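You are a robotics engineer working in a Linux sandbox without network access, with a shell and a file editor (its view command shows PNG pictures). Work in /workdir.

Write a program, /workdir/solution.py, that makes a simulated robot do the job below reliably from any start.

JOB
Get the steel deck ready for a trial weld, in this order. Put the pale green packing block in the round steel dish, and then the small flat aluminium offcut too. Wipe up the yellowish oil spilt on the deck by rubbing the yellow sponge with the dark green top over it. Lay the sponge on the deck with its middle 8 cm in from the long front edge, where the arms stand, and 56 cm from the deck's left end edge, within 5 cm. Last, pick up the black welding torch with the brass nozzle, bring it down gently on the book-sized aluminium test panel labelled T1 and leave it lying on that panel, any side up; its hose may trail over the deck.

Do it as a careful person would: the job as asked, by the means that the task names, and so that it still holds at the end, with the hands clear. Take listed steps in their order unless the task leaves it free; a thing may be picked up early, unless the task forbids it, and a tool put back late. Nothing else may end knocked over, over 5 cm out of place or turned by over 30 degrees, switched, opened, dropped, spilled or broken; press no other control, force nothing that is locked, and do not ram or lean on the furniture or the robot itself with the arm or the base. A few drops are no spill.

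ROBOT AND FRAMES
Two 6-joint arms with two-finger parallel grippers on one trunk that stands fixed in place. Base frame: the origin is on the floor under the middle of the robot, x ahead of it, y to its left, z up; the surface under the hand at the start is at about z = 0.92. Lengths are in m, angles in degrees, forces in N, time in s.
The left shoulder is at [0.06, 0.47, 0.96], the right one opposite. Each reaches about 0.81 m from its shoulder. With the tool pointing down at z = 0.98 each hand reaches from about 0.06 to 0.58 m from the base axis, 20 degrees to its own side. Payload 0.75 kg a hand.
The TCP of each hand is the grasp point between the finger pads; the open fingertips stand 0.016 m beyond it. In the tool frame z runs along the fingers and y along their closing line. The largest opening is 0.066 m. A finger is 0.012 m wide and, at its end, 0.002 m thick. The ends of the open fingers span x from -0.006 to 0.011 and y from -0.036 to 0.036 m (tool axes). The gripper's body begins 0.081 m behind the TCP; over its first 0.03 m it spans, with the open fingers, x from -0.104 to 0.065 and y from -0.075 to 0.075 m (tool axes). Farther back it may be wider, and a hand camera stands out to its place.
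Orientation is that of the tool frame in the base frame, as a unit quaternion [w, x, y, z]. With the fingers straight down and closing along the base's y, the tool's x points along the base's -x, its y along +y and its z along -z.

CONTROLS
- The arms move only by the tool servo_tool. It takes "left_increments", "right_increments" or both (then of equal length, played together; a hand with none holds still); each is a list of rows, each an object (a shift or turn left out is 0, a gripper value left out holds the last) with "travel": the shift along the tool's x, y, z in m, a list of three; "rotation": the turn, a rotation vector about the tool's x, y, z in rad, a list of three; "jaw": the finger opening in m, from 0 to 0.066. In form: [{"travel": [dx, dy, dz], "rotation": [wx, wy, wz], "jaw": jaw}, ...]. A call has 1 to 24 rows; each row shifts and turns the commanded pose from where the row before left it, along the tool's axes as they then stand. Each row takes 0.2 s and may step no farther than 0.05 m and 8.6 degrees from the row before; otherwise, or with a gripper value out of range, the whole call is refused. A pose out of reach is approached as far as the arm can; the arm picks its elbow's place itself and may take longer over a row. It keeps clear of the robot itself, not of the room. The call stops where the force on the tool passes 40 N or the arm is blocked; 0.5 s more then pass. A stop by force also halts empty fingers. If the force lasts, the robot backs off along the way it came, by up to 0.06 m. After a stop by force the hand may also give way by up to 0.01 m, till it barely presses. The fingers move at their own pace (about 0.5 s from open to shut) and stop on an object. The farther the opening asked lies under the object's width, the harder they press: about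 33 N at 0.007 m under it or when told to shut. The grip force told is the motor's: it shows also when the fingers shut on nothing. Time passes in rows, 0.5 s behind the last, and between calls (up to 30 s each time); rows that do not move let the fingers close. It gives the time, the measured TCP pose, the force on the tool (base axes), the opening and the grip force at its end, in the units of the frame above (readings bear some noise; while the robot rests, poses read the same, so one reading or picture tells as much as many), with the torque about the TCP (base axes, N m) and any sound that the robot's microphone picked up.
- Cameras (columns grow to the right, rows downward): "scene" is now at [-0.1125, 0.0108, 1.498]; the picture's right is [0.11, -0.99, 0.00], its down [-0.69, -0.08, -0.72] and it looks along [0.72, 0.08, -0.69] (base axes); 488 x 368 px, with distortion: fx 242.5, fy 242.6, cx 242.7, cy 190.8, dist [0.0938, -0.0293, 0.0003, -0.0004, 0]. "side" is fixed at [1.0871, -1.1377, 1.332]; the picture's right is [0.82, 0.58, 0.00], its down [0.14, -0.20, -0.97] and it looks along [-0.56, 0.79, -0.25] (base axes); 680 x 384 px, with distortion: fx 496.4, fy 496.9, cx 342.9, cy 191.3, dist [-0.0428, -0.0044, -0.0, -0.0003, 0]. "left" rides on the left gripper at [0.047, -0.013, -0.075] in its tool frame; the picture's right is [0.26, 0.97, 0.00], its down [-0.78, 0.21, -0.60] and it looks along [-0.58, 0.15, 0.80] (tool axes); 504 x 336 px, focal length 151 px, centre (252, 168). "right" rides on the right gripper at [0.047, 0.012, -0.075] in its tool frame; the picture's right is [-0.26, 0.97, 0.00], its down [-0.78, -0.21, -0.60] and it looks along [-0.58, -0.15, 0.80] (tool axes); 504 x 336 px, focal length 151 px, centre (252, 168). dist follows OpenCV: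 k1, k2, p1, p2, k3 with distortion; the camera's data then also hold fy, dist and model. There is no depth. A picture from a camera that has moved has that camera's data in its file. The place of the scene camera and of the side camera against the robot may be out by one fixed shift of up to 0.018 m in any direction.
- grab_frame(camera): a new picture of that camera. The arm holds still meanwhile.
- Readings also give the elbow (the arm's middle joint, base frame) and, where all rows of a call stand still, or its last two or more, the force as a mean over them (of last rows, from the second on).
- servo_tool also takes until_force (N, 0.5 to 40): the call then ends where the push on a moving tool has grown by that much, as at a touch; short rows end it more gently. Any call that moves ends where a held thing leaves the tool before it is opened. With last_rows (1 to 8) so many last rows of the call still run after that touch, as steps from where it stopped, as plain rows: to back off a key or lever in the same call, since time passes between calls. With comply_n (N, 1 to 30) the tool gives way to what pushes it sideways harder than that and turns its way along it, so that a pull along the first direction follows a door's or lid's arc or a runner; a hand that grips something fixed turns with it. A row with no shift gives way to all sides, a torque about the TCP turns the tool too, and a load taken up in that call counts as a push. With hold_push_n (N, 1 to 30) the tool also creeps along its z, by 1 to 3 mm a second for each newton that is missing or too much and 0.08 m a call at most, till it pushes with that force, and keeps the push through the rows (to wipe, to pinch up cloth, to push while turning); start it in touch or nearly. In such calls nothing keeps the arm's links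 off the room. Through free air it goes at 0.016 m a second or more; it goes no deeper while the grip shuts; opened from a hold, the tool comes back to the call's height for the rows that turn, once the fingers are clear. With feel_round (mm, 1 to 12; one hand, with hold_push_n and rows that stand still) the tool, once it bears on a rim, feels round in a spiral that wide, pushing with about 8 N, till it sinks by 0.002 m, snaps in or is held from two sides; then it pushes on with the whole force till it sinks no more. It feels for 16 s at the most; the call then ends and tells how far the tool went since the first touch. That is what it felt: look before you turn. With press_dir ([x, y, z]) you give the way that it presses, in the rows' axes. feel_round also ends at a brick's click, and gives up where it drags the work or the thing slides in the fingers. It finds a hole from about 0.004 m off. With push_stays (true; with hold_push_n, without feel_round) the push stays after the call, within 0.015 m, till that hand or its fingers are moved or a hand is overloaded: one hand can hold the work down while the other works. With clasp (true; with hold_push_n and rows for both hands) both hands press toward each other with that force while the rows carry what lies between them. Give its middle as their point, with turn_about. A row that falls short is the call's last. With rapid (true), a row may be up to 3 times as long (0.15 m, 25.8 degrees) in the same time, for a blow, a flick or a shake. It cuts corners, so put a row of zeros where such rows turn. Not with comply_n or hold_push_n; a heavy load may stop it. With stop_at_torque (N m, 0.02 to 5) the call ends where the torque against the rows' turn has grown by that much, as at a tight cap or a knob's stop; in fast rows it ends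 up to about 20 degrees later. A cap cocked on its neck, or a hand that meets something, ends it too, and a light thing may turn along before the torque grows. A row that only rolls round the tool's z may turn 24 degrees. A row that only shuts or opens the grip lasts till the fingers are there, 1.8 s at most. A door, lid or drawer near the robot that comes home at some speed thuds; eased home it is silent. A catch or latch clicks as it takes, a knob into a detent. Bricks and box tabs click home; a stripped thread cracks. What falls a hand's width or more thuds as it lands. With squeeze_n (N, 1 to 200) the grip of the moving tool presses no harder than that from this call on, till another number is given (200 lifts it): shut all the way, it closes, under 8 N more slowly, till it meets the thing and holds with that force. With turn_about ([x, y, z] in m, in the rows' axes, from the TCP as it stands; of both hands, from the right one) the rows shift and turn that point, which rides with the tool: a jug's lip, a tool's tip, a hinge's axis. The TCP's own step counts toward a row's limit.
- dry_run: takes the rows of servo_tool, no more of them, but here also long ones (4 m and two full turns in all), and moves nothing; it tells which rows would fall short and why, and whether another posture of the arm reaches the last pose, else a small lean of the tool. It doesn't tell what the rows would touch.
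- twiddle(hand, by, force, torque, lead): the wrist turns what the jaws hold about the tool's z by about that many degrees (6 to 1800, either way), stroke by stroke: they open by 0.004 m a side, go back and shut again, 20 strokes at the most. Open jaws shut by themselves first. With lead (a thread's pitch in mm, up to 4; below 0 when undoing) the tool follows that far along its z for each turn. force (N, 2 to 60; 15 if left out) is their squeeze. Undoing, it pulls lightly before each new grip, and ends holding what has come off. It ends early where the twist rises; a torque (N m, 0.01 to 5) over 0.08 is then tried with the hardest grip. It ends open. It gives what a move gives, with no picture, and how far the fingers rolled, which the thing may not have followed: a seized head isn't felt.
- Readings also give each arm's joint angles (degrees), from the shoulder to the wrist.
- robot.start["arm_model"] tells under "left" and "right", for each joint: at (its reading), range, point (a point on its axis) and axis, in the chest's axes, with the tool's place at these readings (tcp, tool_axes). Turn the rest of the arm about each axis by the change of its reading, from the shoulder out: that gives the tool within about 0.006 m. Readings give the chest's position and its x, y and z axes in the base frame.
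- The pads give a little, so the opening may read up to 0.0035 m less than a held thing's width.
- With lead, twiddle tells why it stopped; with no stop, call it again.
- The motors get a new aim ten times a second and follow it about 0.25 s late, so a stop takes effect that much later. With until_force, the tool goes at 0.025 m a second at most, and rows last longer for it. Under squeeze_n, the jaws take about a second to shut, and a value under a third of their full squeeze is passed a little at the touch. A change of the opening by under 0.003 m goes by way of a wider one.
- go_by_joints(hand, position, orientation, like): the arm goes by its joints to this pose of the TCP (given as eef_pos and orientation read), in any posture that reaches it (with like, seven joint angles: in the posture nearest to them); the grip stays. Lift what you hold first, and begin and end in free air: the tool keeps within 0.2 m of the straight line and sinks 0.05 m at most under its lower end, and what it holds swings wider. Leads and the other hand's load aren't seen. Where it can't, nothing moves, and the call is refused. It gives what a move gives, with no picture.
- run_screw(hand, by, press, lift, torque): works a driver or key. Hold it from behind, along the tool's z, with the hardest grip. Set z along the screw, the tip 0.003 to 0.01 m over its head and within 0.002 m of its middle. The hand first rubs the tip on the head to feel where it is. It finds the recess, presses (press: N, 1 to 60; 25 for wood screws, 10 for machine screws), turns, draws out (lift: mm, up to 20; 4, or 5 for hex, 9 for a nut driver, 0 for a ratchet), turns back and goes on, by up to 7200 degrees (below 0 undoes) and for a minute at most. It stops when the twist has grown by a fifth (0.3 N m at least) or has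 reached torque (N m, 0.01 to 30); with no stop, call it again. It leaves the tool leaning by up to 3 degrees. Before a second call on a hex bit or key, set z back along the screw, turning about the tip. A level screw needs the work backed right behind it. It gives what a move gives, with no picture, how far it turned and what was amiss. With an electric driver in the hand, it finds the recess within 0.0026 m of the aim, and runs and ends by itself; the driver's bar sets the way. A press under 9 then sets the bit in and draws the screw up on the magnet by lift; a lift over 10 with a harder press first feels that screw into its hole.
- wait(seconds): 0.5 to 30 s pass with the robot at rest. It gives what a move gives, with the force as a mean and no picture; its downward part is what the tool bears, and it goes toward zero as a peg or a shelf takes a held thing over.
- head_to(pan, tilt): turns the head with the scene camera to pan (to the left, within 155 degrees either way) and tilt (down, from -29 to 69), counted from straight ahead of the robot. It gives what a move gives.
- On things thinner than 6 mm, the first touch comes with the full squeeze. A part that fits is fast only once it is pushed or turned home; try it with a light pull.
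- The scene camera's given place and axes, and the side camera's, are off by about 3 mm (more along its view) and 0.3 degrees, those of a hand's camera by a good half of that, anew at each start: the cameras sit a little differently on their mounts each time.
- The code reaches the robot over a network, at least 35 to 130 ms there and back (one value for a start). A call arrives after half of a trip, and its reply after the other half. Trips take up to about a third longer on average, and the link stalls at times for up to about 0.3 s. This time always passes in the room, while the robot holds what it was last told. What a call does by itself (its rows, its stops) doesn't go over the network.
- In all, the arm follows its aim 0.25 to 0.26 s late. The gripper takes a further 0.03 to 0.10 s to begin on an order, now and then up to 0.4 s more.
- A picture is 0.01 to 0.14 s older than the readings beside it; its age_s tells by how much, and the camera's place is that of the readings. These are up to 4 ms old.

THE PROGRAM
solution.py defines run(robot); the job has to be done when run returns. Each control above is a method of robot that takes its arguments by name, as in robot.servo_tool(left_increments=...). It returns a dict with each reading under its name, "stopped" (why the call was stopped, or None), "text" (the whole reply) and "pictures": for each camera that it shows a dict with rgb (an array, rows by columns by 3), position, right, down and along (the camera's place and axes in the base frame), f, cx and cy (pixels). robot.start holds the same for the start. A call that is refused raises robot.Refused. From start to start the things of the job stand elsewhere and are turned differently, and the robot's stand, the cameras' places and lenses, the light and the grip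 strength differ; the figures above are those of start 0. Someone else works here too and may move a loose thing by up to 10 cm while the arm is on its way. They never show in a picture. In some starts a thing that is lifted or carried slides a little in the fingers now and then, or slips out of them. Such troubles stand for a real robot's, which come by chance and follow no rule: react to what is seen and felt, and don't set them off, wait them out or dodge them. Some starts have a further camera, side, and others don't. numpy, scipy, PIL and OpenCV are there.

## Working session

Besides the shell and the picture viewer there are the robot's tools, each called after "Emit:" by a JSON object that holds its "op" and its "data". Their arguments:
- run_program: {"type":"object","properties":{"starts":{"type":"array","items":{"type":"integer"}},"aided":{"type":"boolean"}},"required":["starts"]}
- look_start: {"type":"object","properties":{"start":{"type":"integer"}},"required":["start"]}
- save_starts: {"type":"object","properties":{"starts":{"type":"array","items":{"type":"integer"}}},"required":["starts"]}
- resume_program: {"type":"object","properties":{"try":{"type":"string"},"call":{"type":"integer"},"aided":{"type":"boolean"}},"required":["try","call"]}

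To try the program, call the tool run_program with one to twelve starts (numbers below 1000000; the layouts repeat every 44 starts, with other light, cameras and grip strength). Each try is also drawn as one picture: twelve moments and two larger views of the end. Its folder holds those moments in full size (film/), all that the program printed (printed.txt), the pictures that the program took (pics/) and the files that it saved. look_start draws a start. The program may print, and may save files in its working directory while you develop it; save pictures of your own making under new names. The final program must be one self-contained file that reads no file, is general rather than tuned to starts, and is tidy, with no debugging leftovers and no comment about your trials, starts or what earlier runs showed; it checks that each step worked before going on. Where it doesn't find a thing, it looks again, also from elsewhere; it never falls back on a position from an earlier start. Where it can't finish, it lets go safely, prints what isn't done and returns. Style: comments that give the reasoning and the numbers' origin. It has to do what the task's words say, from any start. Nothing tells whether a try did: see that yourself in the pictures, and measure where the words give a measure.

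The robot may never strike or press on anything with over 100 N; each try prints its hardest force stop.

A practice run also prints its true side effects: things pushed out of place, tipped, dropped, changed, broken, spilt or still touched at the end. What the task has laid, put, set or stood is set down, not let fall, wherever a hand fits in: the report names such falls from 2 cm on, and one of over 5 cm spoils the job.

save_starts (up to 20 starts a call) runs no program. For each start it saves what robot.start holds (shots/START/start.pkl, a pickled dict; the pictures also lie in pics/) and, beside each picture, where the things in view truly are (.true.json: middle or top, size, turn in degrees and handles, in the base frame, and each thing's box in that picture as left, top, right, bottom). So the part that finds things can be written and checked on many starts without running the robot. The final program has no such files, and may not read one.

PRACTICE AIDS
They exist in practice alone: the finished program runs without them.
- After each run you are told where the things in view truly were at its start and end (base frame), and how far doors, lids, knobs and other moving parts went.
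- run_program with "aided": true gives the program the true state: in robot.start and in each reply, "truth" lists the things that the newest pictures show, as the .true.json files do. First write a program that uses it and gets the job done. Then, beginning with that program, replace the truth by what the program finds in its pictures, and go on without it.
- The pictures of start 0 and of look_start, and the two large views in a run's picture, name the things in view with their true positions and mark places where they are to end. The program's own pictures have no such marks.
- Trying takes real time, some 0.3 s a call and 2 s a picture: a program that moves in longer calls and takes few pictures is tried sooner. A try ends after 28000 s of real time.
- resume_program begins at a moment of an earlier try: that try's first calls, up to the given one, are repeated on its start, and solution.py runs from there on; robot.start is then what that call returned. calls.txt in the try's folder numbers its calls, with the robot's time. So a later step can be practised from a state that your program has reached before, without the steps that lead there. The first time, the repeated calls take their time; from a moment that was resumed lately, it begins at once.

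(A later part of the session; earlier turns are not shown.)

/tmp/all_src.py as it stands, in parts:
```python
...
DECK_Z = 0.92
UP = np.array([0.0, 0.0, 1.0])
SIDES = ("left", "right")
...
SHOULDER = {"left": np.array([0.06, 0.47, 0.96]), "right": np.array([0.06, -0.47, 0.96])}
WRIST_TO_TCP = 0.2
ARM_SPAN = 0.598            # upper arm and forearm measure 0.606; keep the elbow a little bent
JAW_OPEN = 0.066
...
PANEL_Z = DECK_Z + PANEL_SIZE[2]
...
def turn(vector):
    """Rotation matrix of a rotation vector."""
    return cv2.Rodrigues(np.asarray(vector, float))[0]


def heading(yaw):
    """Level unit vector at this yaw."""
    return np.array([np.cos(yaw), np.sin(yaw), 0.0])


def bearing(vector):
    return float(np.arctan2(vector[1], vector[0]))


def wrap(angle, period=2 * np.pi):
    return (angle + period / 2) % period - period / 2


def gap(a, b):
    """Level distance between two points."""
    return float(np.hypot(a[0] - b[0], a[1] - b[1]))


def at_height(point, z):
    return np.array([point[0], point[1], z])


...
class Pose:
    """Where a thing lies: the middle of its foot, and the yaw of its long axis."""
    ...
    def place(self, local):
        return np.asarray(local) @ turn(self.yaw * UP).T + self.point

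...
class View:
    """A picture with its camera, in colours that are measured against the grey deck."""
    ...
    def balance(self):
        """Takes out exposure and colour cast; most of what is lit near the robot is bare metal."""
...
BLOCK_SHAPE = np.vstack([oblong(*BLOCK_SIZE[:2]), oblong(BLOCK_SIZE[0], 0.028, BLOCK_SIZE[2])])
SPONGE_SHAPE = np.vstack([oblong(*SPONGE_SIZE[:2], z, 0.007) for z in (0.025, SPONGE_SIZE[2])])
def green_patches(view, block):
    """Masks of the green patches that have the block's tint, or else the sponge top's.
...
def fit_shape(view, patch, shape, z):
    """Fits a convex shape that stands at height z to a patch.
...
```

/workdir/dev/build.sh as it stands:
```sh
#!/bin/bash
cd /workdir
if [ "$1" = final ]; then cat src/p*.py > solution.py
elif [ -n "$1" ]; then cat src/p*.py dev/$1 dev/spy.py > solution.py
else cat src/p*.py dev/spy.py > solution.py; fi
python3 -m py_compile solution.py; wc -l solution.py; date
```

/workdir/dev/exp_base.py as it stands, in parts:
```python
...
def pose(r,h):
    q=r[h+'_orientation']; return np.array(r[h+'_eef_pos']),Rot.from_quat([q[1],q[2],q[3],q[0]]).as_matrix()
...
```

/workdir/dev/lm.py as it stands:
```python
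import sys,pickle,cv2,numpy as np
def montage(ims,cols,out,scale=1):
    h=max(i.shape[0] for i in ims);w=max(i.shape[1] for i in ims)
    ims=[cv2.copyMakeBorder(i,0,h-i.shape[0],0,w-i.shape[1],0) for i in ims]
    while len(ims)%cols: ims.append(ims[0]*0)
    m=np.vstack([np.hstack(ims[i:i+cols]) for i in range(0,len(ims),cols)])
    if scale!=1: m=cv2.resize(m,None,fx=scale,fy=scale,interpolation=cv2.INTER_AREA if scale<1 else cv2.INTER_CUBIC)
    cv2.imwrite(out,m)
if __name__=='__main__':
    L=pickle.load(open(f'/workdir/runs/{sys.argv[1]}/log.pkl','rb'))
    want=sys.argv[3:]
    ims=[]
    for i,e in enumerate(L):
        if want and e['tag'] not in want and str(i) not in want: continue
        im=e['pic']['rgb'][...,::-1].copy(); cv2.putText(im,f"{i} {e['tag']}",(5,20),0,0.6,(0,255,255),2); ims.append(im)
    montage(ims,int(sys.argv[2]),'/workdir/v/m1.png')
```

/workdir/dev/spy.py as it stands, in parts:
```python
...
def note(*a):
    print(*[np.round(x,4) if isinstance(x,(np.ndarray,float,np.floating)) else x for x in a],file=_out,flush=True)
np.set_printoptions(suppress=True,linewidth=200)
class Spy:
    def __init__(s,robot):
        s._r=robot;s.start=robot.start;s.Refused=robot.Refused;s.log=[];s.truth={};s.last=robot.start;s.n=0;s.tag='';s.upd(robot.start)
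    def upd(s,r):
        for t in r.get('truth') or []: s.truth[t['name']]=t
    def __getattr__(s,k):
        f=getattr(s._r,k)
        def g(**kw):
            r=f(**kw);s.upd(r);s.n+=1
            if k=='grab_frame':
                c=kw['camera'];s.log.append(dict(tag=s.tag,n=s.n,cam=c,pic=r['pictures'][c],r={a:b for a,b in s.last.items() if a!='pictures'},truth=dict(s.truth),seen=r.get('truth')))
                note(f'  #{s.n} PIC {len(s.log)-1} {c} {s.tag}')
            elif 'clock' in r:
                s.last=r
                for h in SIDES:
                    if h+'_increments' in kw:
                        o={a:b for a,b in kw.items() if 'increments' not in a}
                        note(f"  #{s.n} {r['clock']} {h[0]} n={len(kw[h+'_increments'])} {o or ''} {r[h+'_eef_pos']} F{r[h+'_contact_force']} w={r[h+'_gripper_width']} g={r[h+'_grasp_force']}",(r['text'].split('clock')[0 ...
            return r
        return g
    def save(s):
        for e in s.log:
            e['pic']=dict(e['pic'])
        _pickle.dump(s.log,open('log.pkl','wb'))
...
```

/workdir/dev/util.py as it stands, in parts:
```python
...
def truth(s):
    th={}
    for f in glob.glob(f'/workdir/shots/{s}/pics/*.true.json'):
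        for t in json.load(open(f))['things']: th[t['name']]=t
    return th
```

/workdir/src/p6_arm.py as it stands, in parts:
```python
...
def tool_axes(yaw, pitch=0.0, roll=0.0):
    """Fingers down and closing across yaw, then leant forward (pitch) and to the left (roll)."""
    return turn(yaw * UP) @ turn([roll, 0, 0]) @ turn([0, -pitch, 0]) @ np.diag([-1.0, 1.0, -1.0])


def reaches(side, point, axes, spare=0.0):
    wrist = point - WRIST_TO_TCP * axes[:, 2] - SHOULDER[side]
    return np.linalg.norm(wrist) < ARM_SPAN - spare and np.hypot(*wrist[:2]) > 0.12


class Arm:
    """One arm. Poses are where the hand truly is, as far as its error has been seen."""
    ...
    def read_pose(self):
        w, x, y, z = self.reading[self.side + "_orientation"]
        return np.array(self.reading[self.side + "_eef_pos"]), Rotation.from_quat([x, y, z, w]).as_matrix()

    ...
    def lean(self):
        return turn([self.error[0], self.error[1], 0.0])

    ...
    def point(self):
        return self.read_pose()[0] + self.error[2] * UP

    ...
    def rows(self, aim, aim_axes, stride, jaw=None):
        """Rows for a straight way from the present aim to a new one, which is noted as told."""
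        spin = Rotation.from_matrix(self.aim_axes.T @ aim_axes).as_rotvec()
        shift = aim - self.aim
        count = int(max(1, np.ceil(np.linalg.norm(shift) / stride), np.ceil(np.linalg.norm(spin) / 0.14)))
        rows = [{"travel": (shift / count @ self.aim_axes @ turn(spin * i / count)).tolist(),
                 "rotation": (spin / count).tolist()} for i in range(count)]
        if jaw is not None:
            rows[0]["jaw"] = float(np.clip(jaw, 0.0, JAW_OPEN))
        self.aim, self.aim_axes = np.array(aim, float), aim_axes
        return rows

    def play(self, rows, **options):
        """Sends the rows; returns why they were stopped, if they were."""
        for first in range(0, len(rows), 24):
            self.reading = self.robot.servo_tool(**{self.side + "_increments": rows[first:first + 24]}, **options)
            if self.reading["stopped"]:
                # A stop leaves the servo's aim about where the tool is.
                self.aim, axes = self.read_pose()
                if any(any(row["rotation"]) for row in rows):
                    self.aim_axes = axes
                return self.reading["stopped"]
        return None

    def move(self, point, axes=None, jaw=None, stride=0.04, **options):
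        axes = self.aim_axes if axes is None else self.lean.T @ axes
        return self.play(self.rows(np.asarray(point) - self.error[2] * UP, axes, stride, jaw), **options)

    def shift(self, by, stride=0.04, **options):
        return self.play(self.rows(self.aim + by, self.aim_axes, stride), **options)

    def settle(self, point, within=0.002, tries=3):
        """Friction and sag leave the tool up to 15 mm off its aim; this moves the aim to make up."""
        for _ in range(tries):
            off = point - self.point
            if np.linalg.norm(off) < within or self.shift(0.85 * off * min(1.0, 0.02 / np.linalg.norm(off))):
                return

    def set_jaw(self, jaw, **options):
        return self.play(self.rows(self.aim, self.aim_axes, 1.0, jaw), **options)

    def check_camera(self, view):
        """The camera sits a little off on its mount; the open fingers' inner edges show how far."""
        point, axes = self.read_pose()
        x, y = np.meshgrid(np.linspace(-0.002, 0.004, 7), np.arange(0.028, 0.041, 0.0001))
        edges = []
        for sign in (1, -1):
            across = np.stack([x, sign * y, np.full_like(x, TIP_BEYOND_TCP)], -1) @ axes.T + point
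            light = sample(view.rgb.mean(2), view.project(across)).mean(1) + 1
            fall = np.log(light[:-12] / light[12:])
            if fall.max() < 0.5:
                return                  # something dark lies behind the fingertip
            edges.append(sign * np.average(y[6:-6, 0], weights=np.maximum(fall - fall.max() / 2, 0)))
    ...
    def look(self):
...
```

View /workdir/v/m1.png

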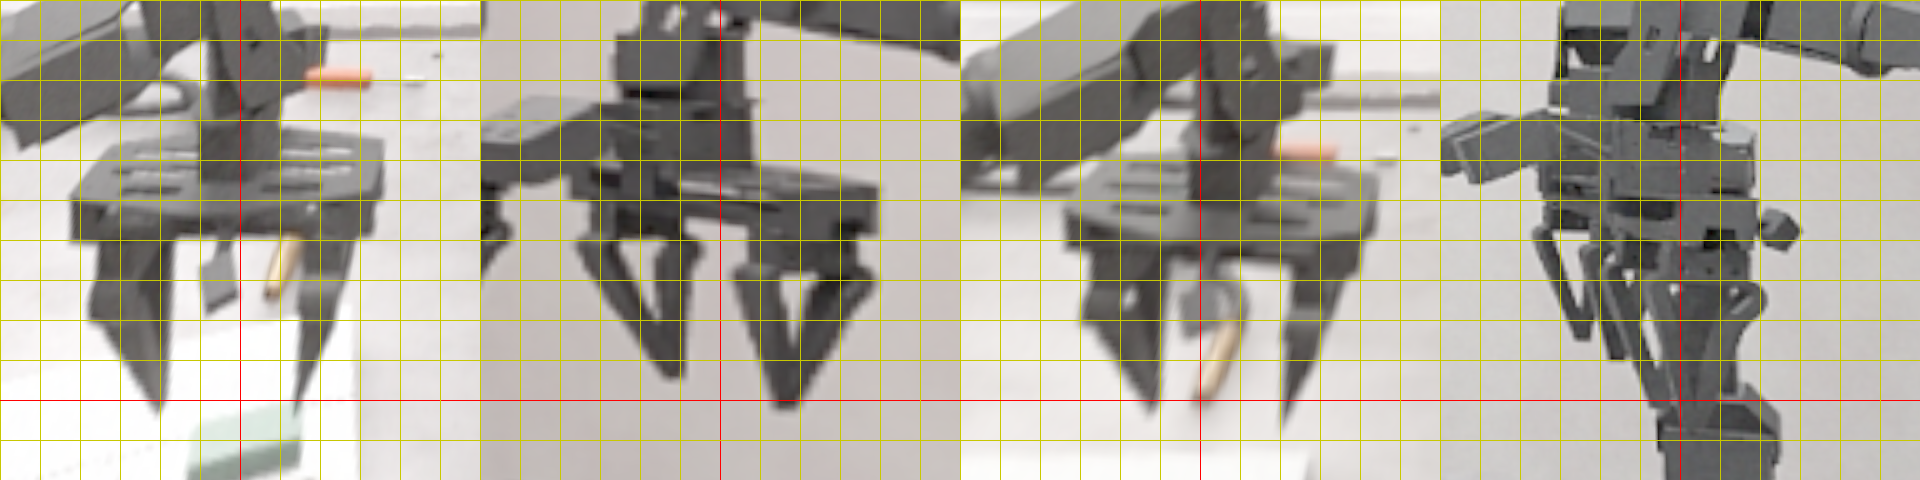

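```bash
cd /workdir; python3 - <<'E'
s=open('src/p6_arm.py').read()
a=s.index("    def play(self");b=s.index("    def set_jaw")
s=s[:a]+'''    def play(self, rows, **options):
        """Sends the rows; returns why they were stopped, if they were."""
        for first in range(0, len(rows), 24):
            self.reading = self.robot.servo_tool(**{self.side + "_increments": rows[first:first + 24]}, **options)
            if self.reading["stopped"] or "hold_push_n" in options:
                self.aim, self.aim_axes = self.read_pose()      # these leave the servo aiming where the tool is
            if self.reading["stopped"]:
                return self.reading["stopped"]
        return None

    def move(self, point, axes=None, jaw=None, stride=0.04, **options):
        axes = self.aim_axes if axes is None else self.lean.T @ axes
        return self.play(self.rows(np.asarray(point) - self.error[2] * UP, axes, stride, jaw), **options)

    def shift(self, by, stride=0.04, **options):
        return self.play(self.rows(self.aim + by, self.aim_axes, stride), **options)

    def settle(self, point, within=0.002, tries=4):
        """Friction and sag leave the tool up to 20 mm off its aim; this moves the aim to make up."""
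        for _ in range(tries):
            off = point - self.point
            if np.linalg.norm(off) < within or self.shift(0.85 * off * min(1.0, 0.02 / np.linalg.norm(off))):
                return

    def lower(self, z, stride=0.004):
        """Comes straight down on what should stop the TCP at about height z; True if something did.

        Friction swamps the force reading, so a touch is told by the tool falling
        behind its aim. The arm gives about 1 mm per newton, which keeps the touch light.
        """
        self.shift(min(z + 0.012 - self.point[2], -stride) * UP, 3 * stride)
        free_lag = self.point[2] - self.aim[2]
        while self.point[2] > z - 0.02:
            if self.shift(-stride * UP):
                return True
            lag = self.point[2] - self.aim[2]
            if lag > free_lag + (0.004 if self.point[2] < z + 0.012 else 0.016):
                self.shift(0.005 * UP)          # friction keeps it there, but now barely pressing
                return True
            free_lag = min(free_lag, lag)
        return False

'''+s[b:]
s=s.replace('''def reaches(side, point, axes, spare=0.0):
    wrist = point - WRIST_TO_TCP * axes[:, 2] - SHOULDER[side]
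    return np.linalg.norm(wrist) < ARM_SPAN - spare and np.hypot(*wrist[:2]) > 0.12
''','''def stretch(side, point, axes):
    """Distance from the shoulder to the wrist with the TCP at this pose."""
    return float(np.linalg.norm(point - WRIST_TO_TCP * axes[:, 2] - SHOULDER[side]))
''')
open('src/p6_arm.py','w').write(s)
s=open('dev/spy.py').read()
a=s.index("                    if h+'_increments' in kw");b=s.index("            return r\n")
s=s[:a]+'''                    if h+'_increments' in kw or kw.get('hand')==h:
                        o={a:b for a,b in kw.items() if 'increments' not in a and a not in('press_dir','like','orientation','hand')}
                        q=r[h+'_orientation'];z=Rotation.from_quat([q[1],q[2],q[3],q[0]]).as_matrix()[:,2]
                        A=_arms.get(h)
                        d=f"d{np.round((np.array(r[h+'_eef_pos'])-A.aim)*1000).astype(int).tolist()} t{np.degrees(np.cross(A.aim_axes[:,2],z))[:2].round(1).tolist()}" if A else ''
                        note(f"  #{s.n} {r['clock']} {h[0]}{len(kw.get(h+'_increments',[]))} {o or ''} {r[h+'_eef_pos']} {d} F{np.round(r[h+'_contact_force']).astype(int).tolist()} e{r[h+'_joint angles'][3]:.0f} w={r[h+'_gripper_width']} g={r[h+'_grasp_force']}",(r['stopped'] or '')[:200],*[f'{a}={b}' for a,b in r.items() if 'sound' in a or 'heard' in a or 'microph' in a])
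'''+s[b:]
s=s.replace("class Spy:","""_arms={}
_init=Arm.__init__
def _ini(self,robot,side): _init(self,robot,side); _arms[side]=self
Arm.__init__=_ini
class Spy:""")
open('dev/spy.py','w').write(s)
E
cat > dev/e6.py <<'E'
def tr(robot,n): return robot.truth[n]
def best(v,block): return max((fit_shape(v,p,BLOCK_SHAPE if block else SPONGE_SHAPE,PANEL_Z if block else DECK_Z) for p in green_patches(v,block)),key=lambda r:r[0])
def run(robot):
    A={h:Arm(robot,h) for h in SIDES}
    def park(a): a.move([.27,SHOULDER[a.side][1],1.15],tool_axes(0))
    def scene(tag): robot.tag=tag; return View(robot.grab_frame(camera='scene')['pictures']['scene']).balance()
    def tt(): note('T',{k:v for k,v in tr(robot,'welding torch').items() if k in('centre','yaw','tilt','handles')},tr(robot,'gas nozzle')['centre'])
    for a in A.values(): park(a)
    robot.head_to(pan=0,tilt=48); scene('home')
    dk=np.array(tr(robot,'steel deck')['top'])
    a=A['right']
    for k,(name,jaw,sq) in enumerate([('packing block',.064,8),('aluminium offcut',.05,30)]):
        c=np.array(tr(robot,name)['centre']); b=bearing(c-SHOULDER['right']); yaw=b+wrap(np.radians(tr(robot,name)['yaw'])-b,np.pi)
        R=tool_axes(yaw,.25 if gap(c,SHOULDER['right'])>.5 else 0)
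        a.move(at_height(c,1.05),R,jaw); a.move(at_height(c,.995)); a.settle(at_height(c,.995))
        a.lower(PANEL_Z+.016); a.set_jaw(0,squeeze_n=sq); a.shift(.06*UP,.01)
        g=np.array([dk[0]-.3+.08*k,-.7,1.02]); a.move(g,tool_axes(-1.2)); a.lower(DECK_Z+.016); a.set_jaw(a.jaw+.015,squeeze_n=200); a.shift(.08*UP)
    park(a)
    # sponge drag
    P=np.array(tr(robot,'sponge')['centre']); h=min(SIDES,key=lambda h:gap(P,SHOULDER[h])); a=A[h]
    b=bearing(P-SHOULDER[h]); f=heading(b); R=tool_axes(b,np.radians(55)); tip=at_height(P-.01*f,.952); g=tip-.016*R[:,2]
    note('stretch',stretch(h,g,R))
    a.move(g+.08*UP-.12*f,R,0); a.move(g+.03*UP-.01*f,stride=.02); a.settle(g+.02*UP,.004); robot.tag='drag'; a.look()
    a.lower(g[2]); a.look(); note(tr(robot,'sponge')['centre'])
    a.play(a.rows(a.aim-.12*f,a.aim_axes,.008),hold_push_n=4,press_dir=(-UP@a.aim_axes).tolist()); a.look(); note(tr(robot,'sponge')['centre'])
    a.shift(.07*UP-.03*f); a.look(); park(a); scene('dragged')
    q=Rotation.from_matrix(tool_axes(0)).as_quat()
    a.aim=np.array([.27,SHOULDER[a.side][1],1.15]);a.aim_axes=tool_axes(0)
    a.reading=robot.go_by_joints(hand=h,position=a.aim.tolist(),orientation=[q[3],q[0],q[1],q[2]],like=a.reading[h+'_joint angles']); note(a.reading['text'].split('head pan')[1])
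    a.shift(.15*heading(0)); a.shift(-.15*heading(0))
    # torch
    a=A['right']; g=np.array(tr(robot,'welding torch')['handles'][0]); ty=np.radians(-44)
    n=np.array(tr(robot,'gas nozzle')['centre'])+[.012,0,0]; R=tool_axes(0,np.radians(30)); n[2]=.936; note('stretch',stretch('right',n,R))
    a.move(n-.1*R[:,2]+.02*UP,R,.05); a.move(n+.04*UP-.01*heading(0),stride=.02); a.settle(n+.03*UP,.003); robot.tag='noz'; a.look()
    a.lower(.936); a.look(); a.set_jaw(0); a.look(); tt()
    f=heading(bearing(g-SHOULDER['right'])); a.shift(.055*UP-.015*f,.008); a.look(); tt()
    a.shift(-.10*f,.008); a.look(); scene('pulled'); tt()
    a.lower(.955); a.set_jaw(.05); a.look(); a.shift(.08*UP); a.look(); park(a); scene('pulled'); tt()
    T=tr(robot,'welding torch'); g=np.array(T['handles'][0]); ty+=np.radians(T['yaw']+90)
    opts=[(p+1.5*abs(r)+20*max(0,stretch('right',g,tool_axes(ty,p,r))-.53),p,r) for p in np.radians(np.arange(0,36,5)) for r in np.radians(np.arange(-20,21,5))]
    _,p,r=min(opts); R=tool_axes(ty,p,r); note('torch',g,np.degrees([p,r]),stretch('right',g,R))
    a.move(g-.1*R[:,2]+.03*UP,R,JAW_OPEN); a.move(g-.05*R[:,2],stride=.02); a.settle(g-.045*R[:,2],.003); robot.tag='t0'; a.look()
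    a.shift(g+.018*UP-a.point,.01); a.lower(.94+.033*abs(np.sin(r))); a.look(); a.set_jaw(0); a.look(); tt()
    a.shift(.1*UP-.03*f,.008); robot.tag='tl'; a.look(); scene('tl'); tt()
    pan=tr(robot,'aluminium test panel'); chord=ty+np.radians(11); d=wrap(np.radians(pan['yaw'])-np.radians(-40),np.pi)+np.radians(-40)-chord
    d=np.sign(d)*max(abs(d)-.25,0); R2=turn(d*UP)@R; tgt=at_height(np.array(pan['centre'])+Pose([0,0,0],ty+d).place([.08,.02,0]),1.04)
    note('turn',np.degrees(d),tgt,stretch('right',tgt,R2))
    a.move(tgt,R2,stride=.015); robot.tag='tov'; a.look(); scene('tov'); tt()
    a.lower(.963); robot.tag='tset'; a.look(); tt()
    a.set_jaw(JAW_OPEN); a.look(); tt(); a.shift(-.08*a.axes[:,2],.02); a.look(); park(a); scene('end'); tt()
E
dev/build.sh e6.py
```

```text
534 solution.py
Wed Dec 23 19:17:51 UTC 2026
```

Emit:
{"op": "run_program", "data": {"starts": [3,16], "aided": true}}

```text
start 3: the program ran to its end; ended at 153 s after 160 calls; force stops 0; side effects: shim block was dropped, not set down; sponge was laid on the spill, not wiped over it; packing block was let fall 7 cm into its place; picture: runs/009_start3/film.png
truly, at the start (base frame, m): packing block middle [0.325, -0.389, 0.95], turned 20.0 degrees; steel parts dish middle [0.385, 0.108, 0.941], turned -166.0 degrees; aluminium offcut middle [0.429, -0.352, 0.945], turned 20.0 degrees; sponge middle [0.636, -0.002, 0.936]; steel deck top [0.62, -0.3, 0.92], turned -90.0 degrees; welding torch middle [0.691, -0.442, 0.938], turned -90.0 degrees; aluminium test panel middle [0.375, -0.35, 0.931], turned 20.0 degrees; pliers middle [0.392, 0.299, 0.928], turned -90.0 degrees; gas nozzle middle [0.591, -0.351, 0.93], turned -90.0 degrees; torch trigger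 middle [0.713, -0.452, 0.939], slid to -0.0 (shut 0.0, open 0.005)
truly, at the end (base frame, m): packing block middle [0.304, -0.7, 0.928], turned -80.0 degrees; steel parts dish middle [0.385, 0.108, 0.941], turned -166.0 degrees; aluminium offcut middle [0.4, -0.701, 0.923], turned -68.0 degrees; sponge middle [0.603, -0.047, 0.968]; steel deck top [0.62, -0.3, 0.92], turned -90.0 degrees; welding torch middle [0.385, -0.349, 0.955], turned -62.0 degrees; aluminium test panel middle [0.372, -0.351, 0.931], turned 20.0 degrees; gas nozzle middle [0.254, -0.314, 0.954], turned -63.0 degrees; torch trigger middle [0.409, -0.348, 0.957], slid to -0.0 (shut 0.0, open 0.005); pliers middle [0.392, 0.299, 0.928], turned -90.0 degrees
truly, parts that move: torch trigger slides from 0 (shut) to 5 (open) mm: -0 at the start, -0 to 5 on the way, -0 at the end; spray bottle trigger turns from 0 (shut) to 20 (open) degrees: -0 at the start, -0 to -0 on the way, -0 at the end

start 16: the program ran to its end; ended at 147 s after 140 calls; force stops 0; side effects: dish was pushed out of place; sponge was laid on the spill, not wiped over it; picture: runs/009_start16/film.png
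truly, at the start (base frame, m): packing block middle [0.428, -0.189, 0.95], turned 77.0 degrees; steel parts dish middle [0.431, 0.262, 0.941], turned -106.0 degrees; aluminium offcut middle [0.453, -0.082, 0.945], turned 77.0 degrees; sponge middle [0.636, 0.214, 0.936]; steel deck top [0.62, -0.1, 0.92], turned -90.0 degrees; welding torch middle [0.691, -0.242, 0.938], turned -90.0 degrees; aluminium test panel middle [0.422, -0.126, 0.931], turned 77.0 degrees; gas nozzle middle [0.591, -0.151, 0.93], turned -90.0 degrees
truly, at the end (base frame, m): packing block middle [0.326, -0.697, 0.928], turned -71.0 degrees; steel parts dish middle [0.381, 0.278, 0.941], turned -82.0 degrees; aluminium offcut middle [0.403, -0.691, 0.923], turned -72.0 degrees; sponge middle [0.603, 0.221, 0.953]; steel deck top [0.62, -0.1, 0.92], turned -90.0 degrees; welding torch middle [0.382, -0.162, 0.951], turned -112.0 degrees; aluminium test panel middle [0.421, -0.126, 0.931], turned 77.0 degrees; pliers middle [0.392, 0.499, 0.928], turned -90.0 degrees; torch hose middle [0.571, -0.526, 0.94]; torch trigger middle [0.397, -0.18, 0.954], slid to -0.0 (shut 0.0, open 0.005)
truly, parts that move: torch trigger slides from 0 (shut) to 5 (open) mm: -0 at the start, -0 to 0.9 on the way, -0 at the end; top deck drawer slides from 0 (shut) to 270 (open) mm: 0 at the start, 0 to 0 on the way, 0 at the end; spray bottle trigger turns from 0 (shut) to 20 (open) degrees: -0 at the start, -0 to -0 on the way, -0 at the end
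```

```bash
cd /workdir/dev; cut -c1-250 ../runs/009_start3/out.txt | grep -v PIC | awk 'NR<24 || NR>50'; python3 lm.py 009_start3 4 drag dragged noz pulled t0 tl tov tset end; python3 -c "
import cv2;i=cv2.imread('/workdir/v/m1.png');cv2.imwrite('/workdir/v/m1.png',cv2.resize(i,None,fx=.8,fy=.8,interpolation=cv2.INTER_AREA))"
```

```text
  #1 1.4 l4  [0.2748, 0.4711, 1.1489] d[5, 1, -1] t[0.0, 0.0] F[9, -2, 7] e97 w=0.066 g=0.0 
  #2 2.7 r4  [0.2744, -0.4691, 1.1478] d[4, 1, -2] t[0.2, 0.1] F[11, 1, 8] e97 w=0.066 g=0.0 
  #5 5.3 r4  [0.3242, -0.3914, 1.0555] d[-1, -2, 6] t[0.4, -0.9] F[1, 0, 7] e108 w=0.066 g=0.0 
  #6 6.2 r2  [0.3261, -0.3902, 1.0016] d[1, -1, 7] t[0.4, -0.8] F[1, 1, 7] e117 w=0.066 g=0.1 
  #7 7.0 r1  [0.3256, -0.3895, 0.9953] d[2, -2, 6] t[0.4, -0.8] F[1, 0, 7] e118 w=0.066 g=0.1 
  #8 8.2 r3  [0.3253, -0.3887, 0.9707] d[1, -1, 7] t[0.4, -0.9] F[2, -1, 7] e122 w=0.066 g=0.0 
  #9 8.9 r1  [0.3258, -0.3883, 0.9667] d[2, 0, 7] t[0.4, -0.9] F[1, -2, 8] e122 w=0.066 g=0.1 
  #10 9.7 r1  [0.3261, -0.388, 0.9618] d[2, 0, 6] t[0.4, -0.8] F[2, -1, 7] e123 w=0.066 g=0.1 
  #11 10.4 r1  [0.3258, -0.3882, 0.9588] d[2, 0, 7] t[0.4, -0.9] F[3, -1, 20] e123 w=0.0658 g=0.0 
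  #12 11.2 r1  [0.3261, -0.3881, 0.9587] d[2, 0, 11] t[0.4, -1.1] F[1, -3, 28] e123 w=0.0658 g=0.1 
  #13 11.9 r1  [0.3261, -0.388, 0.9588] d[2, 0, 6] t[0.5, -1.1] F[-2, -1, 13] e123 w=0.0658 g=0.0 
  #14 14.7 r1 {'squeeze_n': 8} [0.3251, -0.3846, 0.9585] d[1, 3, 5] t[0.9, -1.0] F[-2, 2, 8] e123 w=0.0392 g=5.8 
  #15 16.5 r6  [0.3237, -0.3874, 1.0046] d[0, 1, -8] t[-0.3, 1.2] F[1, 1, -11] e115 w=0.0392 g=5.9 
  #16 19.4 r12  [0.3187, -0.6958, 1.0166] d[-1, 4, -3] t[0.9, -0.3] F[-10, 10, -8] e101 w=0.0374 g=0.1 
  #17 20.1 r6  [0.3193, -0.6972, 1.0167] d[-1, 3, 65] t[0.8, -0.4] F[0, 0, -2] e101 w=0.026 g=0.1 stopped in row 1 (right hand): the held thing left the tool; the commanded pose is now the measured one
  #18 20.9 r1  [0.3188, -0.6967, 1.0161] d[-1, 1, 3] t[0.1, 0.1] F[4, -5, 6] e101 w=0.0167 g=0.0 
  #19 21.6 r1  [0.3196, -0.6968, 1.0124] d[0, 0, 4] t[-0.1, -0.1] F[3, -4, 6] e102 w=0.0 g=10.6 
  #20 22.4 r1  [0.3191, -0.6965, 1.0088] d[0, 1, 4] t[-0.1, -0.2] F[2, -3, 7] e102 w=0.0 g=10.1 
  #21 23.2 r1  [0.3187, -0.6966, 1.0059] d[-1, 1, 5] t[-0.1, -0.2] F[3, -2, 7] e103 w=0.0 g=10.7 
  #22 23.9 r1  [0.3194, -0.6968, 1.0031] d[0, 0, 6] t[-0.4, -0.3] F[2, -1, 6] e103 w=0.0 g=10.5 
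  #23 24.7 r1  [0.3197, -0.697, 0.9989] d[0, 0, 6] t[-0.4, -0.3] F[0, -1, 8] e104 w=0.0 g=10.8 
  #24 25.4 r1  [0.3201, -0.6971, 0.995] d[1, 0, 6] t[-0.4, -0.4] F[2, -1, 7] e104 w=0.0 g=10.2 
  #25 26.2 r1  [0.3194, -0.6967, 0.9912] d[0, 1, 7] t[-0.4, -0.3] F[1, 0, 8] e105 w=0.0 g=11.0 
  #53 54.9 r12  [0.3991, -0.696, 1.0221] d[-1, 4, 2] t[-0.3, 0.1] F[-12, 10, -4] e85 w=0.0229 g=32.9 
  #54 56.8 r7  [0.4003, -0.6993, 0.9536] d[0, 1, 8] t[-0.8, -0.6] F[3, -2, 6] e95 w=0.0229 g=32.4 
  #55 57.6 r1  [0.4001, -0.6992, 0.9495] d[0, 1, 8] t[-0.7, -0.6] F[2, -2, 7] e96 w=0.0229 g=33.3 
  #56 58.3 r1  [0.4003, -0.6994, 0.9458] d[0, 1, 8] t[-0.8, -0.6] F[3, -2, 7] e96 w=0.0229 g=32.6 
  #57 59.1 r1  [0.4005, -0.6995, 0.942] d[1, 0, 8] t[-0.7, -0.6] F[3, -1, 7] e96 w=0.0229 g=33.0 
  #58 59.9 r1  [0.4007, -0.6997, 0.9378] d[1, 0, 8] t[-0.9, -0.7] F[3, -3, 8] e97 w=0.0229 g=33.2 
  #59 60.6 r1  [0.4012, -0.6998, 0.9368] d[1, 0, 11] t[-0.9, -0.8] F[3, -3, 15] e97 w=0.0229 g=33.3 
  #60 61.4 r1  [0.4017, -0.7002, 0.9365] d[2, 0, 15] t[-1.0, -1.1] F[6, -4, 22] e97 w=0.0229 g=32.6 
  #61 62.1 r1  [0.4018, -0.7003, 0.9366] d[2, 0, 10] t[-1.1, -1.2] F[-3, 1, 10] e97 w=0.0229 g=32.7 
  #62 63.1 r1 {'squeeze_n': 200} [0.4027, -0.6998, 0.9356] d[3, 0, 9] t[-1.0, -1.0] F[-5, 4, 4] e97 w=0.0374 g=0.0 
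  #63 64.2 r3  [0.4014, -0.6995, 0.9933] d[1, 0, -14] t[0.7, 1.7] F[-1, 0, -10] e87 w=0.0378 g=0.1 
  #64 66.6 r9  [0.2719, -0.4693, 1.1442] d[2, 1, -6] t[-0.7, 1.3] F[0, -1, -8] e98 w=0.0378 g=0.1 
stretch 0.5672
  #65 69.5 r12  [0.5225, -0.0944, 1.0312] d[-2, -2, -10] t[-1.5, 1.1] F[-14, -10, -2] e88 w=0.0 g=25.7 
  #66 71.5 r7  [0.6097, -0.0225, 0.9807] d[-1, 0, -10] t[-1.1, 0.8] F[-24, -18, -4] e53 w=0.0 g=25.4 
  #67 72.2 r1  [0.6171, -0.0172, 0.9806] d[0, 1, -11] t[-1.1, 0.8] F[-25, -20, -4] e48 w=0.0 g=26.0 
  #69 73.1 r1  [0.6186, -0.0161, 0.9798] d[1, 2, -4] t[-0.8, 0.5] F[4, 5, 7] e48 w=0.0 g=26.3 
  #70 73.8 r1  [0.6185, -0.0162, 0.9747] d[1, 2, -5] t[-0.8, 0.5] F[5, 5, 6] e49 w=0.0 g=25.8 
  #71 74.6 r1  [0.6184, -0.0162, 0.971] d[1, 2, -5] t[-0.8, 0.5] F[5, 4, 5] e50 w=0.0 g=26.1 
  #72 75.4 r1  [0.6182, -0.0167, 0.9678] d[1, 1, -4] t[-0.7, 0.5] F[4, 4, 7] e50 w=0.0 g=25.4 
  #73 76.1 r1  [0.6184, -0.0164, 0.9647] d[1, 1, -3] t[-0.7, 0.4] F[5, 5, 6] e51 w=0.0 g=26.1 
  #74 76.9 r1  [0.6185, -0.0165, 0.9614] d[1, 1, -3] t[-0.6, 0.3] F[7, 6, 7] e51 w=0.0 g=25.7 
  #75 77.6 r1  [0.6185, -0.0164, 0.9597] d[1, 1, 0] t[-0.3, -0.0] F[6, 5, 8] e52 w=0.0 g=25.8 
  #76 78.4 r1  [0.6183, -0.0168, 0.9585] d[1, 1, -7] t[-0.6, 0.3] F[-12, -9, 1] e52 w=0.0 g=25.9 
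[0.636, -0.002, 0.936]
  #78 82.0 r15 {'hold_push_n': 4} [0.5286, -0.0907, 0.933] d[4, 3, -32] t[-0.4, 0.1] F[17, 16, 3] e96 w=0.0 g=25.6 
[0.603, -0.047, 0.968]
  #80 83.0 r2  [0.5054, -0.111, 0.9889] d[0, -1, -14] t[-1.2, 1.2] F[14, 12, -2] e98 w=0.0 g=25.6 
  #82 86.1 r12  [0.2688, -0.4685, 1.147] d[-1, 1, -3] t[0.5, 1.3] F[2, 1, -9] e98 w=0.0 g=25.2 
  #84 86.9 r0 {'position': [0.27, -0.47, 1.15]} [0.2695, -0.47, 1.1478] d[-1, 0, -2] t[0.1, 0.8] F[1, -2, 2] e98 w=0.0 g=26.5 
, tilt: [0.0, 48.1]
  #85 88.3 r4  [0.4175, -0.4704, 1.1448] d[-3, 0, -5] t[0.0, 0.5] F[-15, 1, -13] e71 w=0.0 g=26.0 
  #86 89.6 r4  [0.2774, -0.4712, 1.1478] d[7, -1, -2] t[0.0, 0.7] F[10, 0, 9] e97 w=0.0 g=25.7 
stretch 0.4824
  #87 92.0 r9  [0.5469, -0.353, 1.0346] d[-6, -2, -8] t[-0.3, 1.5] F[-16, -5, -6] e86 w=0.0504 g=0.0 
  #88 93.3 r4  [0.5876, -0.3518, 0.9676] d[-5, -1, -8] t[-0.1, 1.5] F[-17, -4, -2] e85 w=0.0504 g=0.1 
  #89 94.1 r1  [0.6017, -0.3516, 0.9667] d[-4, -1, -8] t[-0.2, 0.9] F[-19, -4, -4] e82 w=0.0504 g=0.1 
  #91 95.1 r2  [0.6038, -0.3505, 0.9536] d[-2, 0, -2] t[0.1, 0.6] F[3, 1, 8] e83 w=0.0504 g=0.1 
  #92 95.9 r1  [0.6043, -0.3504, 0.9493] d[-2, 0, -3] t[0.1, 0.6] F[4, 1, 7] e83 w=0.0504 g=0.1 
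  #93 96.7 r1  [0.6043, -0.3508, 0.9456] d[-2, 0, -2] t[0.1, 0.5] F[4, 1, 7] e84 w=0.0504 g=0.1 
  #94 97.4 r1  [0.6045, -0.3508, 0.9413] d[-2, 0, -3] t[-0.0, 0.6] F[4, 1, 6] e84 w=0.0504 g=0.1 
  #95 98.2 r1  [0.6055, -0.3504, 0.9374] d[-1, 0, -3] t[-0.0, 0.5] F[3, 1, 7] e84 w=0.0504 g=0.0 
  #96 98.9 r1  [0.6056, -0.3506, 0.9363] d[0, 0, 0] t[-0.0, 0.2] F[6, 1, 14] e85 w=0.0502 g=0.1 
  #97 99.7 r1  [0.6057, -0.3506, 0.9363] d[0, 0, 4] t[-0.0, -0.0] F[3, 0, 17] e85 w=0.0499 g=0.0 
  #98 100.4 r1  [0.6056, -0.3506, 0.9364] d[0, 0, -1] t[-0.0, -0.0] F[-13, -4, 7] e85 w=0.0502 g=0.0 
  #100 102.0 r1  [0.6047, -0.346, 0.9363] d[-1, 4, -1] t[0.4, 0.1] F[-12, -2, 4] e85 w=0.0202 g=32.8 
T {'centre': [0.689, -0.436, 0.938], 'yaw': -92.0, 'tilt': 92, 'handles': [[0.755, -0.461, 0.941]]} [0.592, -0.342, 0.93]
  #102 104.2 r8  [0.5873, -0.3535, 0.9538] d[-4, -3, -38] t[-1.1, 4.0] F[1, -1, -14] e84 w=0.02 g=33.3 
T {'centre': [0.677, -0.441, 0.947], 'yaw': -89.0, 'tilt': 85, 'handles': [[0.743, -0.464, 0.943]]} [0.575, -0.351, 0.949]
  #104 107.4 r13  [0.4913, -0.3536, 0.9692] d[0, -2, -23] t[-0.9, 2.9] F[20, 5, -3] e107 w=0.02 g=32.8 
T {'centre': [0.584, -0.437, 0.957], 'yaw': -86.0, 'tilt': 81, 'handles': [[0.651, -0.457, 0.948]]} [0.479, -0.351, 0.966]
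  #107 108.3 r1  [0.4914, -0.3537, 0.9682] d[0, -3, -20] t[-0.9, 2.6] F[17, 4, -1] e107 w=0.02 g=33.0 
  #108 109.1 r1  [0.491, -0.3539, 0.9658] d[0, -3, -18] t[-0.9, 2.2] F[16, 4, 1] e108 w=0.02 g=33.0 
  #109 109.8 r1  [0.4903, -0.354, 0.9636] d[-1, -3, -16] t[-0.9, 2.1] F[14, 4, 0] e108 w=0.02 g=33.1 
  #110 110.7 r1  [0.4908, -0.3538, 0.9626] d[0, -3, -13] t[-0.8, 1.8] F[12, 2, 2] e109 w=0.02 g=33.1 
  #111 111.5 r1  [0.4898, -0.3542, 0.9617] d[-1, -3, -19] t[-0.9, 2.0] F[7, 0, -6] e109 w=0.02 g=33.3 
  #112 113.2 r1  [0.4895, -0.3544, 0.9616] d[-2, -3, -19] t[-0.8, 2.2] F[-2, -1, -1] e109 w=0.0502 g=0.0 
  #114 114.3 r2  [0.4914, -0.3516, 1.0374] d[0, 0, -24] t[-0.5, 2.3] F[1, 0, -8] e98 w=0.0502 g=0.1 
  #116 116.3 r7  [0.2731, -0.4694, 1.1411] d[3, 1, -9] t[-0.0, 1.5] F[1, 2, -10] e98 w=0.0502 g=0.1 
T {'centre': [0.585, -0.436, 0.955], 'yaw': -85.0, 'tilt': 76, 'handles': [[0.651, -0.457, 0.944]]} [0.48, -0.35, 0.961]
torch [ 0.651 -0.457  0.944] [35.  0.] 0.5301
  #118 118.8 r9  [0.6031, -0.4204, 1.0471] d[-3, 1, -9] t[0.5, 1.3] F[-19, -6, -6] e66 w=0.066 g=0.0 
  #119 120.1 r4  [0.6267, -0.4363, 0.9826] d[-2, 3, -2] t[0.3, 0.6] F[4, 1, 6] e71 w=0.066 g=0.0 
  #120 120.9 r1  [0.628, -0.4416, 0.9753] d[-4, 1, -8] t[0.1, 1.0] F[-17, -3, 0] e71 w=0.066 g=0.1 
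  #121 121.6 r1  [0.6314, -0.4414, 0.9782] d[-3, 1, -10] t[0.1, 0.8] F[-23, -4, -4] e70 w=0.066 g=0.1 
  #123 122.8 r3  [0.6486, -0.4578, 0.9609] d[-6, 0, -11] t[0.1, 1.2] F[-21, -2, -2] e66 w=0.066 g=0.0 
  #124 123.6 r1  [0.6526, -0.4565, 0.957] d[-2, 1, -6] t[0.3, 0.7] F[0, 2, 5] e66 w=0.066 g=0.1 
  #125 124.4 r1  [0.653, -0.4567, 0.9536] d[-1, 1, -6] t[0.2, 0.6] F[5, 1, 6] e67 w=0.066 g=0.1 
  #126 125.1 r1  [0.6525, -0.4571, 0.9502] d[-2, 1, -5] t[0.2, 0.6] F[4, 1, 7] e67 w=0.066 g=0.0 
  #127 125.9 r1  [0.6533, -0.457, 0.9458] d[-1, 1, -5] t[0.2, 0.6] F[5, 1, 8] e67 w=0.066 g=0.1 
  #128 126.6 r1  [0.6529, -0.4573, 0.9424] d[-2, 0, -5] t[0.2, 0.6] F[4, 2, 7] e68 w=0.066 g=0.0 
  #129 127.4 r1  [0.6531, -0.4574, 0.9374] d[-1, 0, -6] t[0.2, 0.6] F[5, 1, 7] e68 w=0.066 g=0.0 
  #130 128.1 r1  [0.6533, -0.4572, 0.9358] d[-1, 0, -3] t[0.1, 0.4] F[7, 3, 10] e69 w=0.0656 g=0.0 
  #131 128.9 r1  [0.6536, -0.4571, 0.9355] d[-1, 1, 0] t[0.0, 0.2] F[10, 4, 15] e69 w=0.0651 g=0.1 
  #132 129.7 r1  [0.6535, -0.4572, 0.9356] d[-1, 0, -5] t[0.1, 0.1] F[-5, 0, 6] e69 w=0.0653 g=0.0 
  #134 131.2 r1  [0.6538, -0.4559, 0.9359] d[-1, 2, -4] t[0.1, 0.0] F[-5, 0, 3] e69 w=0.0374 g=32.8  heard=click
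T {'centre': [0.59, -0.428, 0.955], 'yaw': -86.0, 'tilt': 73, 'handles': [[0.655, -0.453, 0.942]]} [0.488, -0.338, 0.959]
  #136 134.6 r14  [0.6222, -0.4601, 0.9916] d[-2, -2, -49] t[0.5, 4.3] F[1, -2, -16] e67 w=0.0363 g=29.0 
T {'centre': [0.559, -0.435, 1.014], 'yaw': -84.0, 'tilt': 69, 'handles': [[0.624, -0.458, 0.998]]} [0.456, -0.347, 1.023]
turn 33.6761 [ 0.4535 -0.3385  1.04  ] 0.3971
  #139 138.1 r14  [0.4542, -0.3418, 1.0157] d[1, -3, -24] t[-1.1, 3.3] F[17, 7, -3] e110 w=0.0363 g=28.4 
T {'centre': [0.388, -0.354, 1.037], 'yaw': -52.0, 'tilt': 71, 'handles': [[0.455, -0.338, 1.021]]} [0.254, -0.335, 1.045]
  #142 139.8 r4  [0.4506, -0.3414, 0.9905] d[-3, -3, -9] t[-0.3, 1.5] F[2, 1, 3] e116 w=0.0363 g=29.0 
  #143 140.6 r1  [0.4501, -0.3415, 0.9879] d[-3, -3, -7] t[-0.2, 1.3] F[1, 0, 2] e116 w=0.0363 g=29.0 
  #144 141.3 r1  [0.4508, -0.3412, 0.9837] d[-3, -3, -8] t[-0.2, 1.3] F[1, 0, 3] e117 w=0.0363 g=29.3 
  #145 142.1 r1  [0.4506, -0.3416, 0.9802] d[-3, -3, -7] t[-0.3, 1.3] F[3, 0, 2] e117 w=0.0363 g=29.3 
  #146 142.9 r1  [0.4507, -0.3416, 0.9761] d[-3, -3, -7] t[-0.3, 1.3] F[1, -1, 2] e118 w=0.0363 g=28.7 
  #147 143.6 r1  [0.4503, -0.3415, 0.9722] d[-3, -3, -7] t[-0.3, 1.3] F[2, 0, 3] e118 w=0.0363 g=29.9 
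  #148 144.4 r1  [0.4503, -0.3418, 0.9683] d[-3, -3, -7] t[-0.3, 1.3] F[2, -1, 2] e119 w=0.0363 g=29.3 
  #149 145.1 r1  [0.4501, -0.3417, 0.9641] d[-3, -3, -7] t[-0.3, 1.3] F[2, 0, 3] e119 w=0.0363 g=29.0 
  #150 145.9 r1  [0.4504, -0.3417, 0.9596] d[-3, -3, -8] t[-0.3, 1.3] F[1, 0, 2] e120 w=0.0363 g=29.1 
  #151 146.6 r1  [0.4513, -0.3413, 0.958] d[-2, -3, -5] t[-0.3, 0.8] F[0, -1, 5] e120 w=0.0363 g=29.0 
  #152 147.4 r1  [0.4524, -0.3412, 0.958] d[-1, -3, -1] t[-0.2, 0.2] F[1, 1, 12] e120 w=0.0363 g=29.0 
  #153 148.2 r1  [0.4523, -0.3412, 0.958] d[-1, -3, -6] t[-0.1, 0.3] F[-6, -3, 0] e120 w=0.0363 g=29.4 
T {'centre': [0.385, -0.354, 0.976], 'yaw': -52.0, 'tilt': 74, 'handles': [[0.453, -0.336, 0.964]]} [0.25, -0.338, 0.977]
  #155 149.6 r1  [0.4524, -0.3408, 0.9581] d[-1, -2, -6] t[-0.0, 0.3] F[1, 0, 1] e120 w=0.066 g=0.1 
T {'centre': [0.385, -0.349, 0.955], 'yaw': -62.0, 'tilt': 97, 'handles': [[0.455, -0.34, 0.961]]} [0.254, -0.314, 0.954]
  #157 151.0 r4  [0.4057, -0.3361, 1.0129] d[-2, -2, -17] t[-0.8, 1.7] F[2, -1, -9] e119 w=0.066 g=0.0 
  #159 152.9 r6  [0.2725, -0.4674, 1.1386] d[3, 3, -11] t[-0.1, 1.3] F[-1, 1, -8] e99 w=0.066 g=0.1 
T {'centre': [0.385, -0.349, 0.955], 'yaw': -62.0, 'tilt': 97, 'handles': [[0.455, -0.34, 0.961]]} [0.254, -0.314, 0.954]
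```

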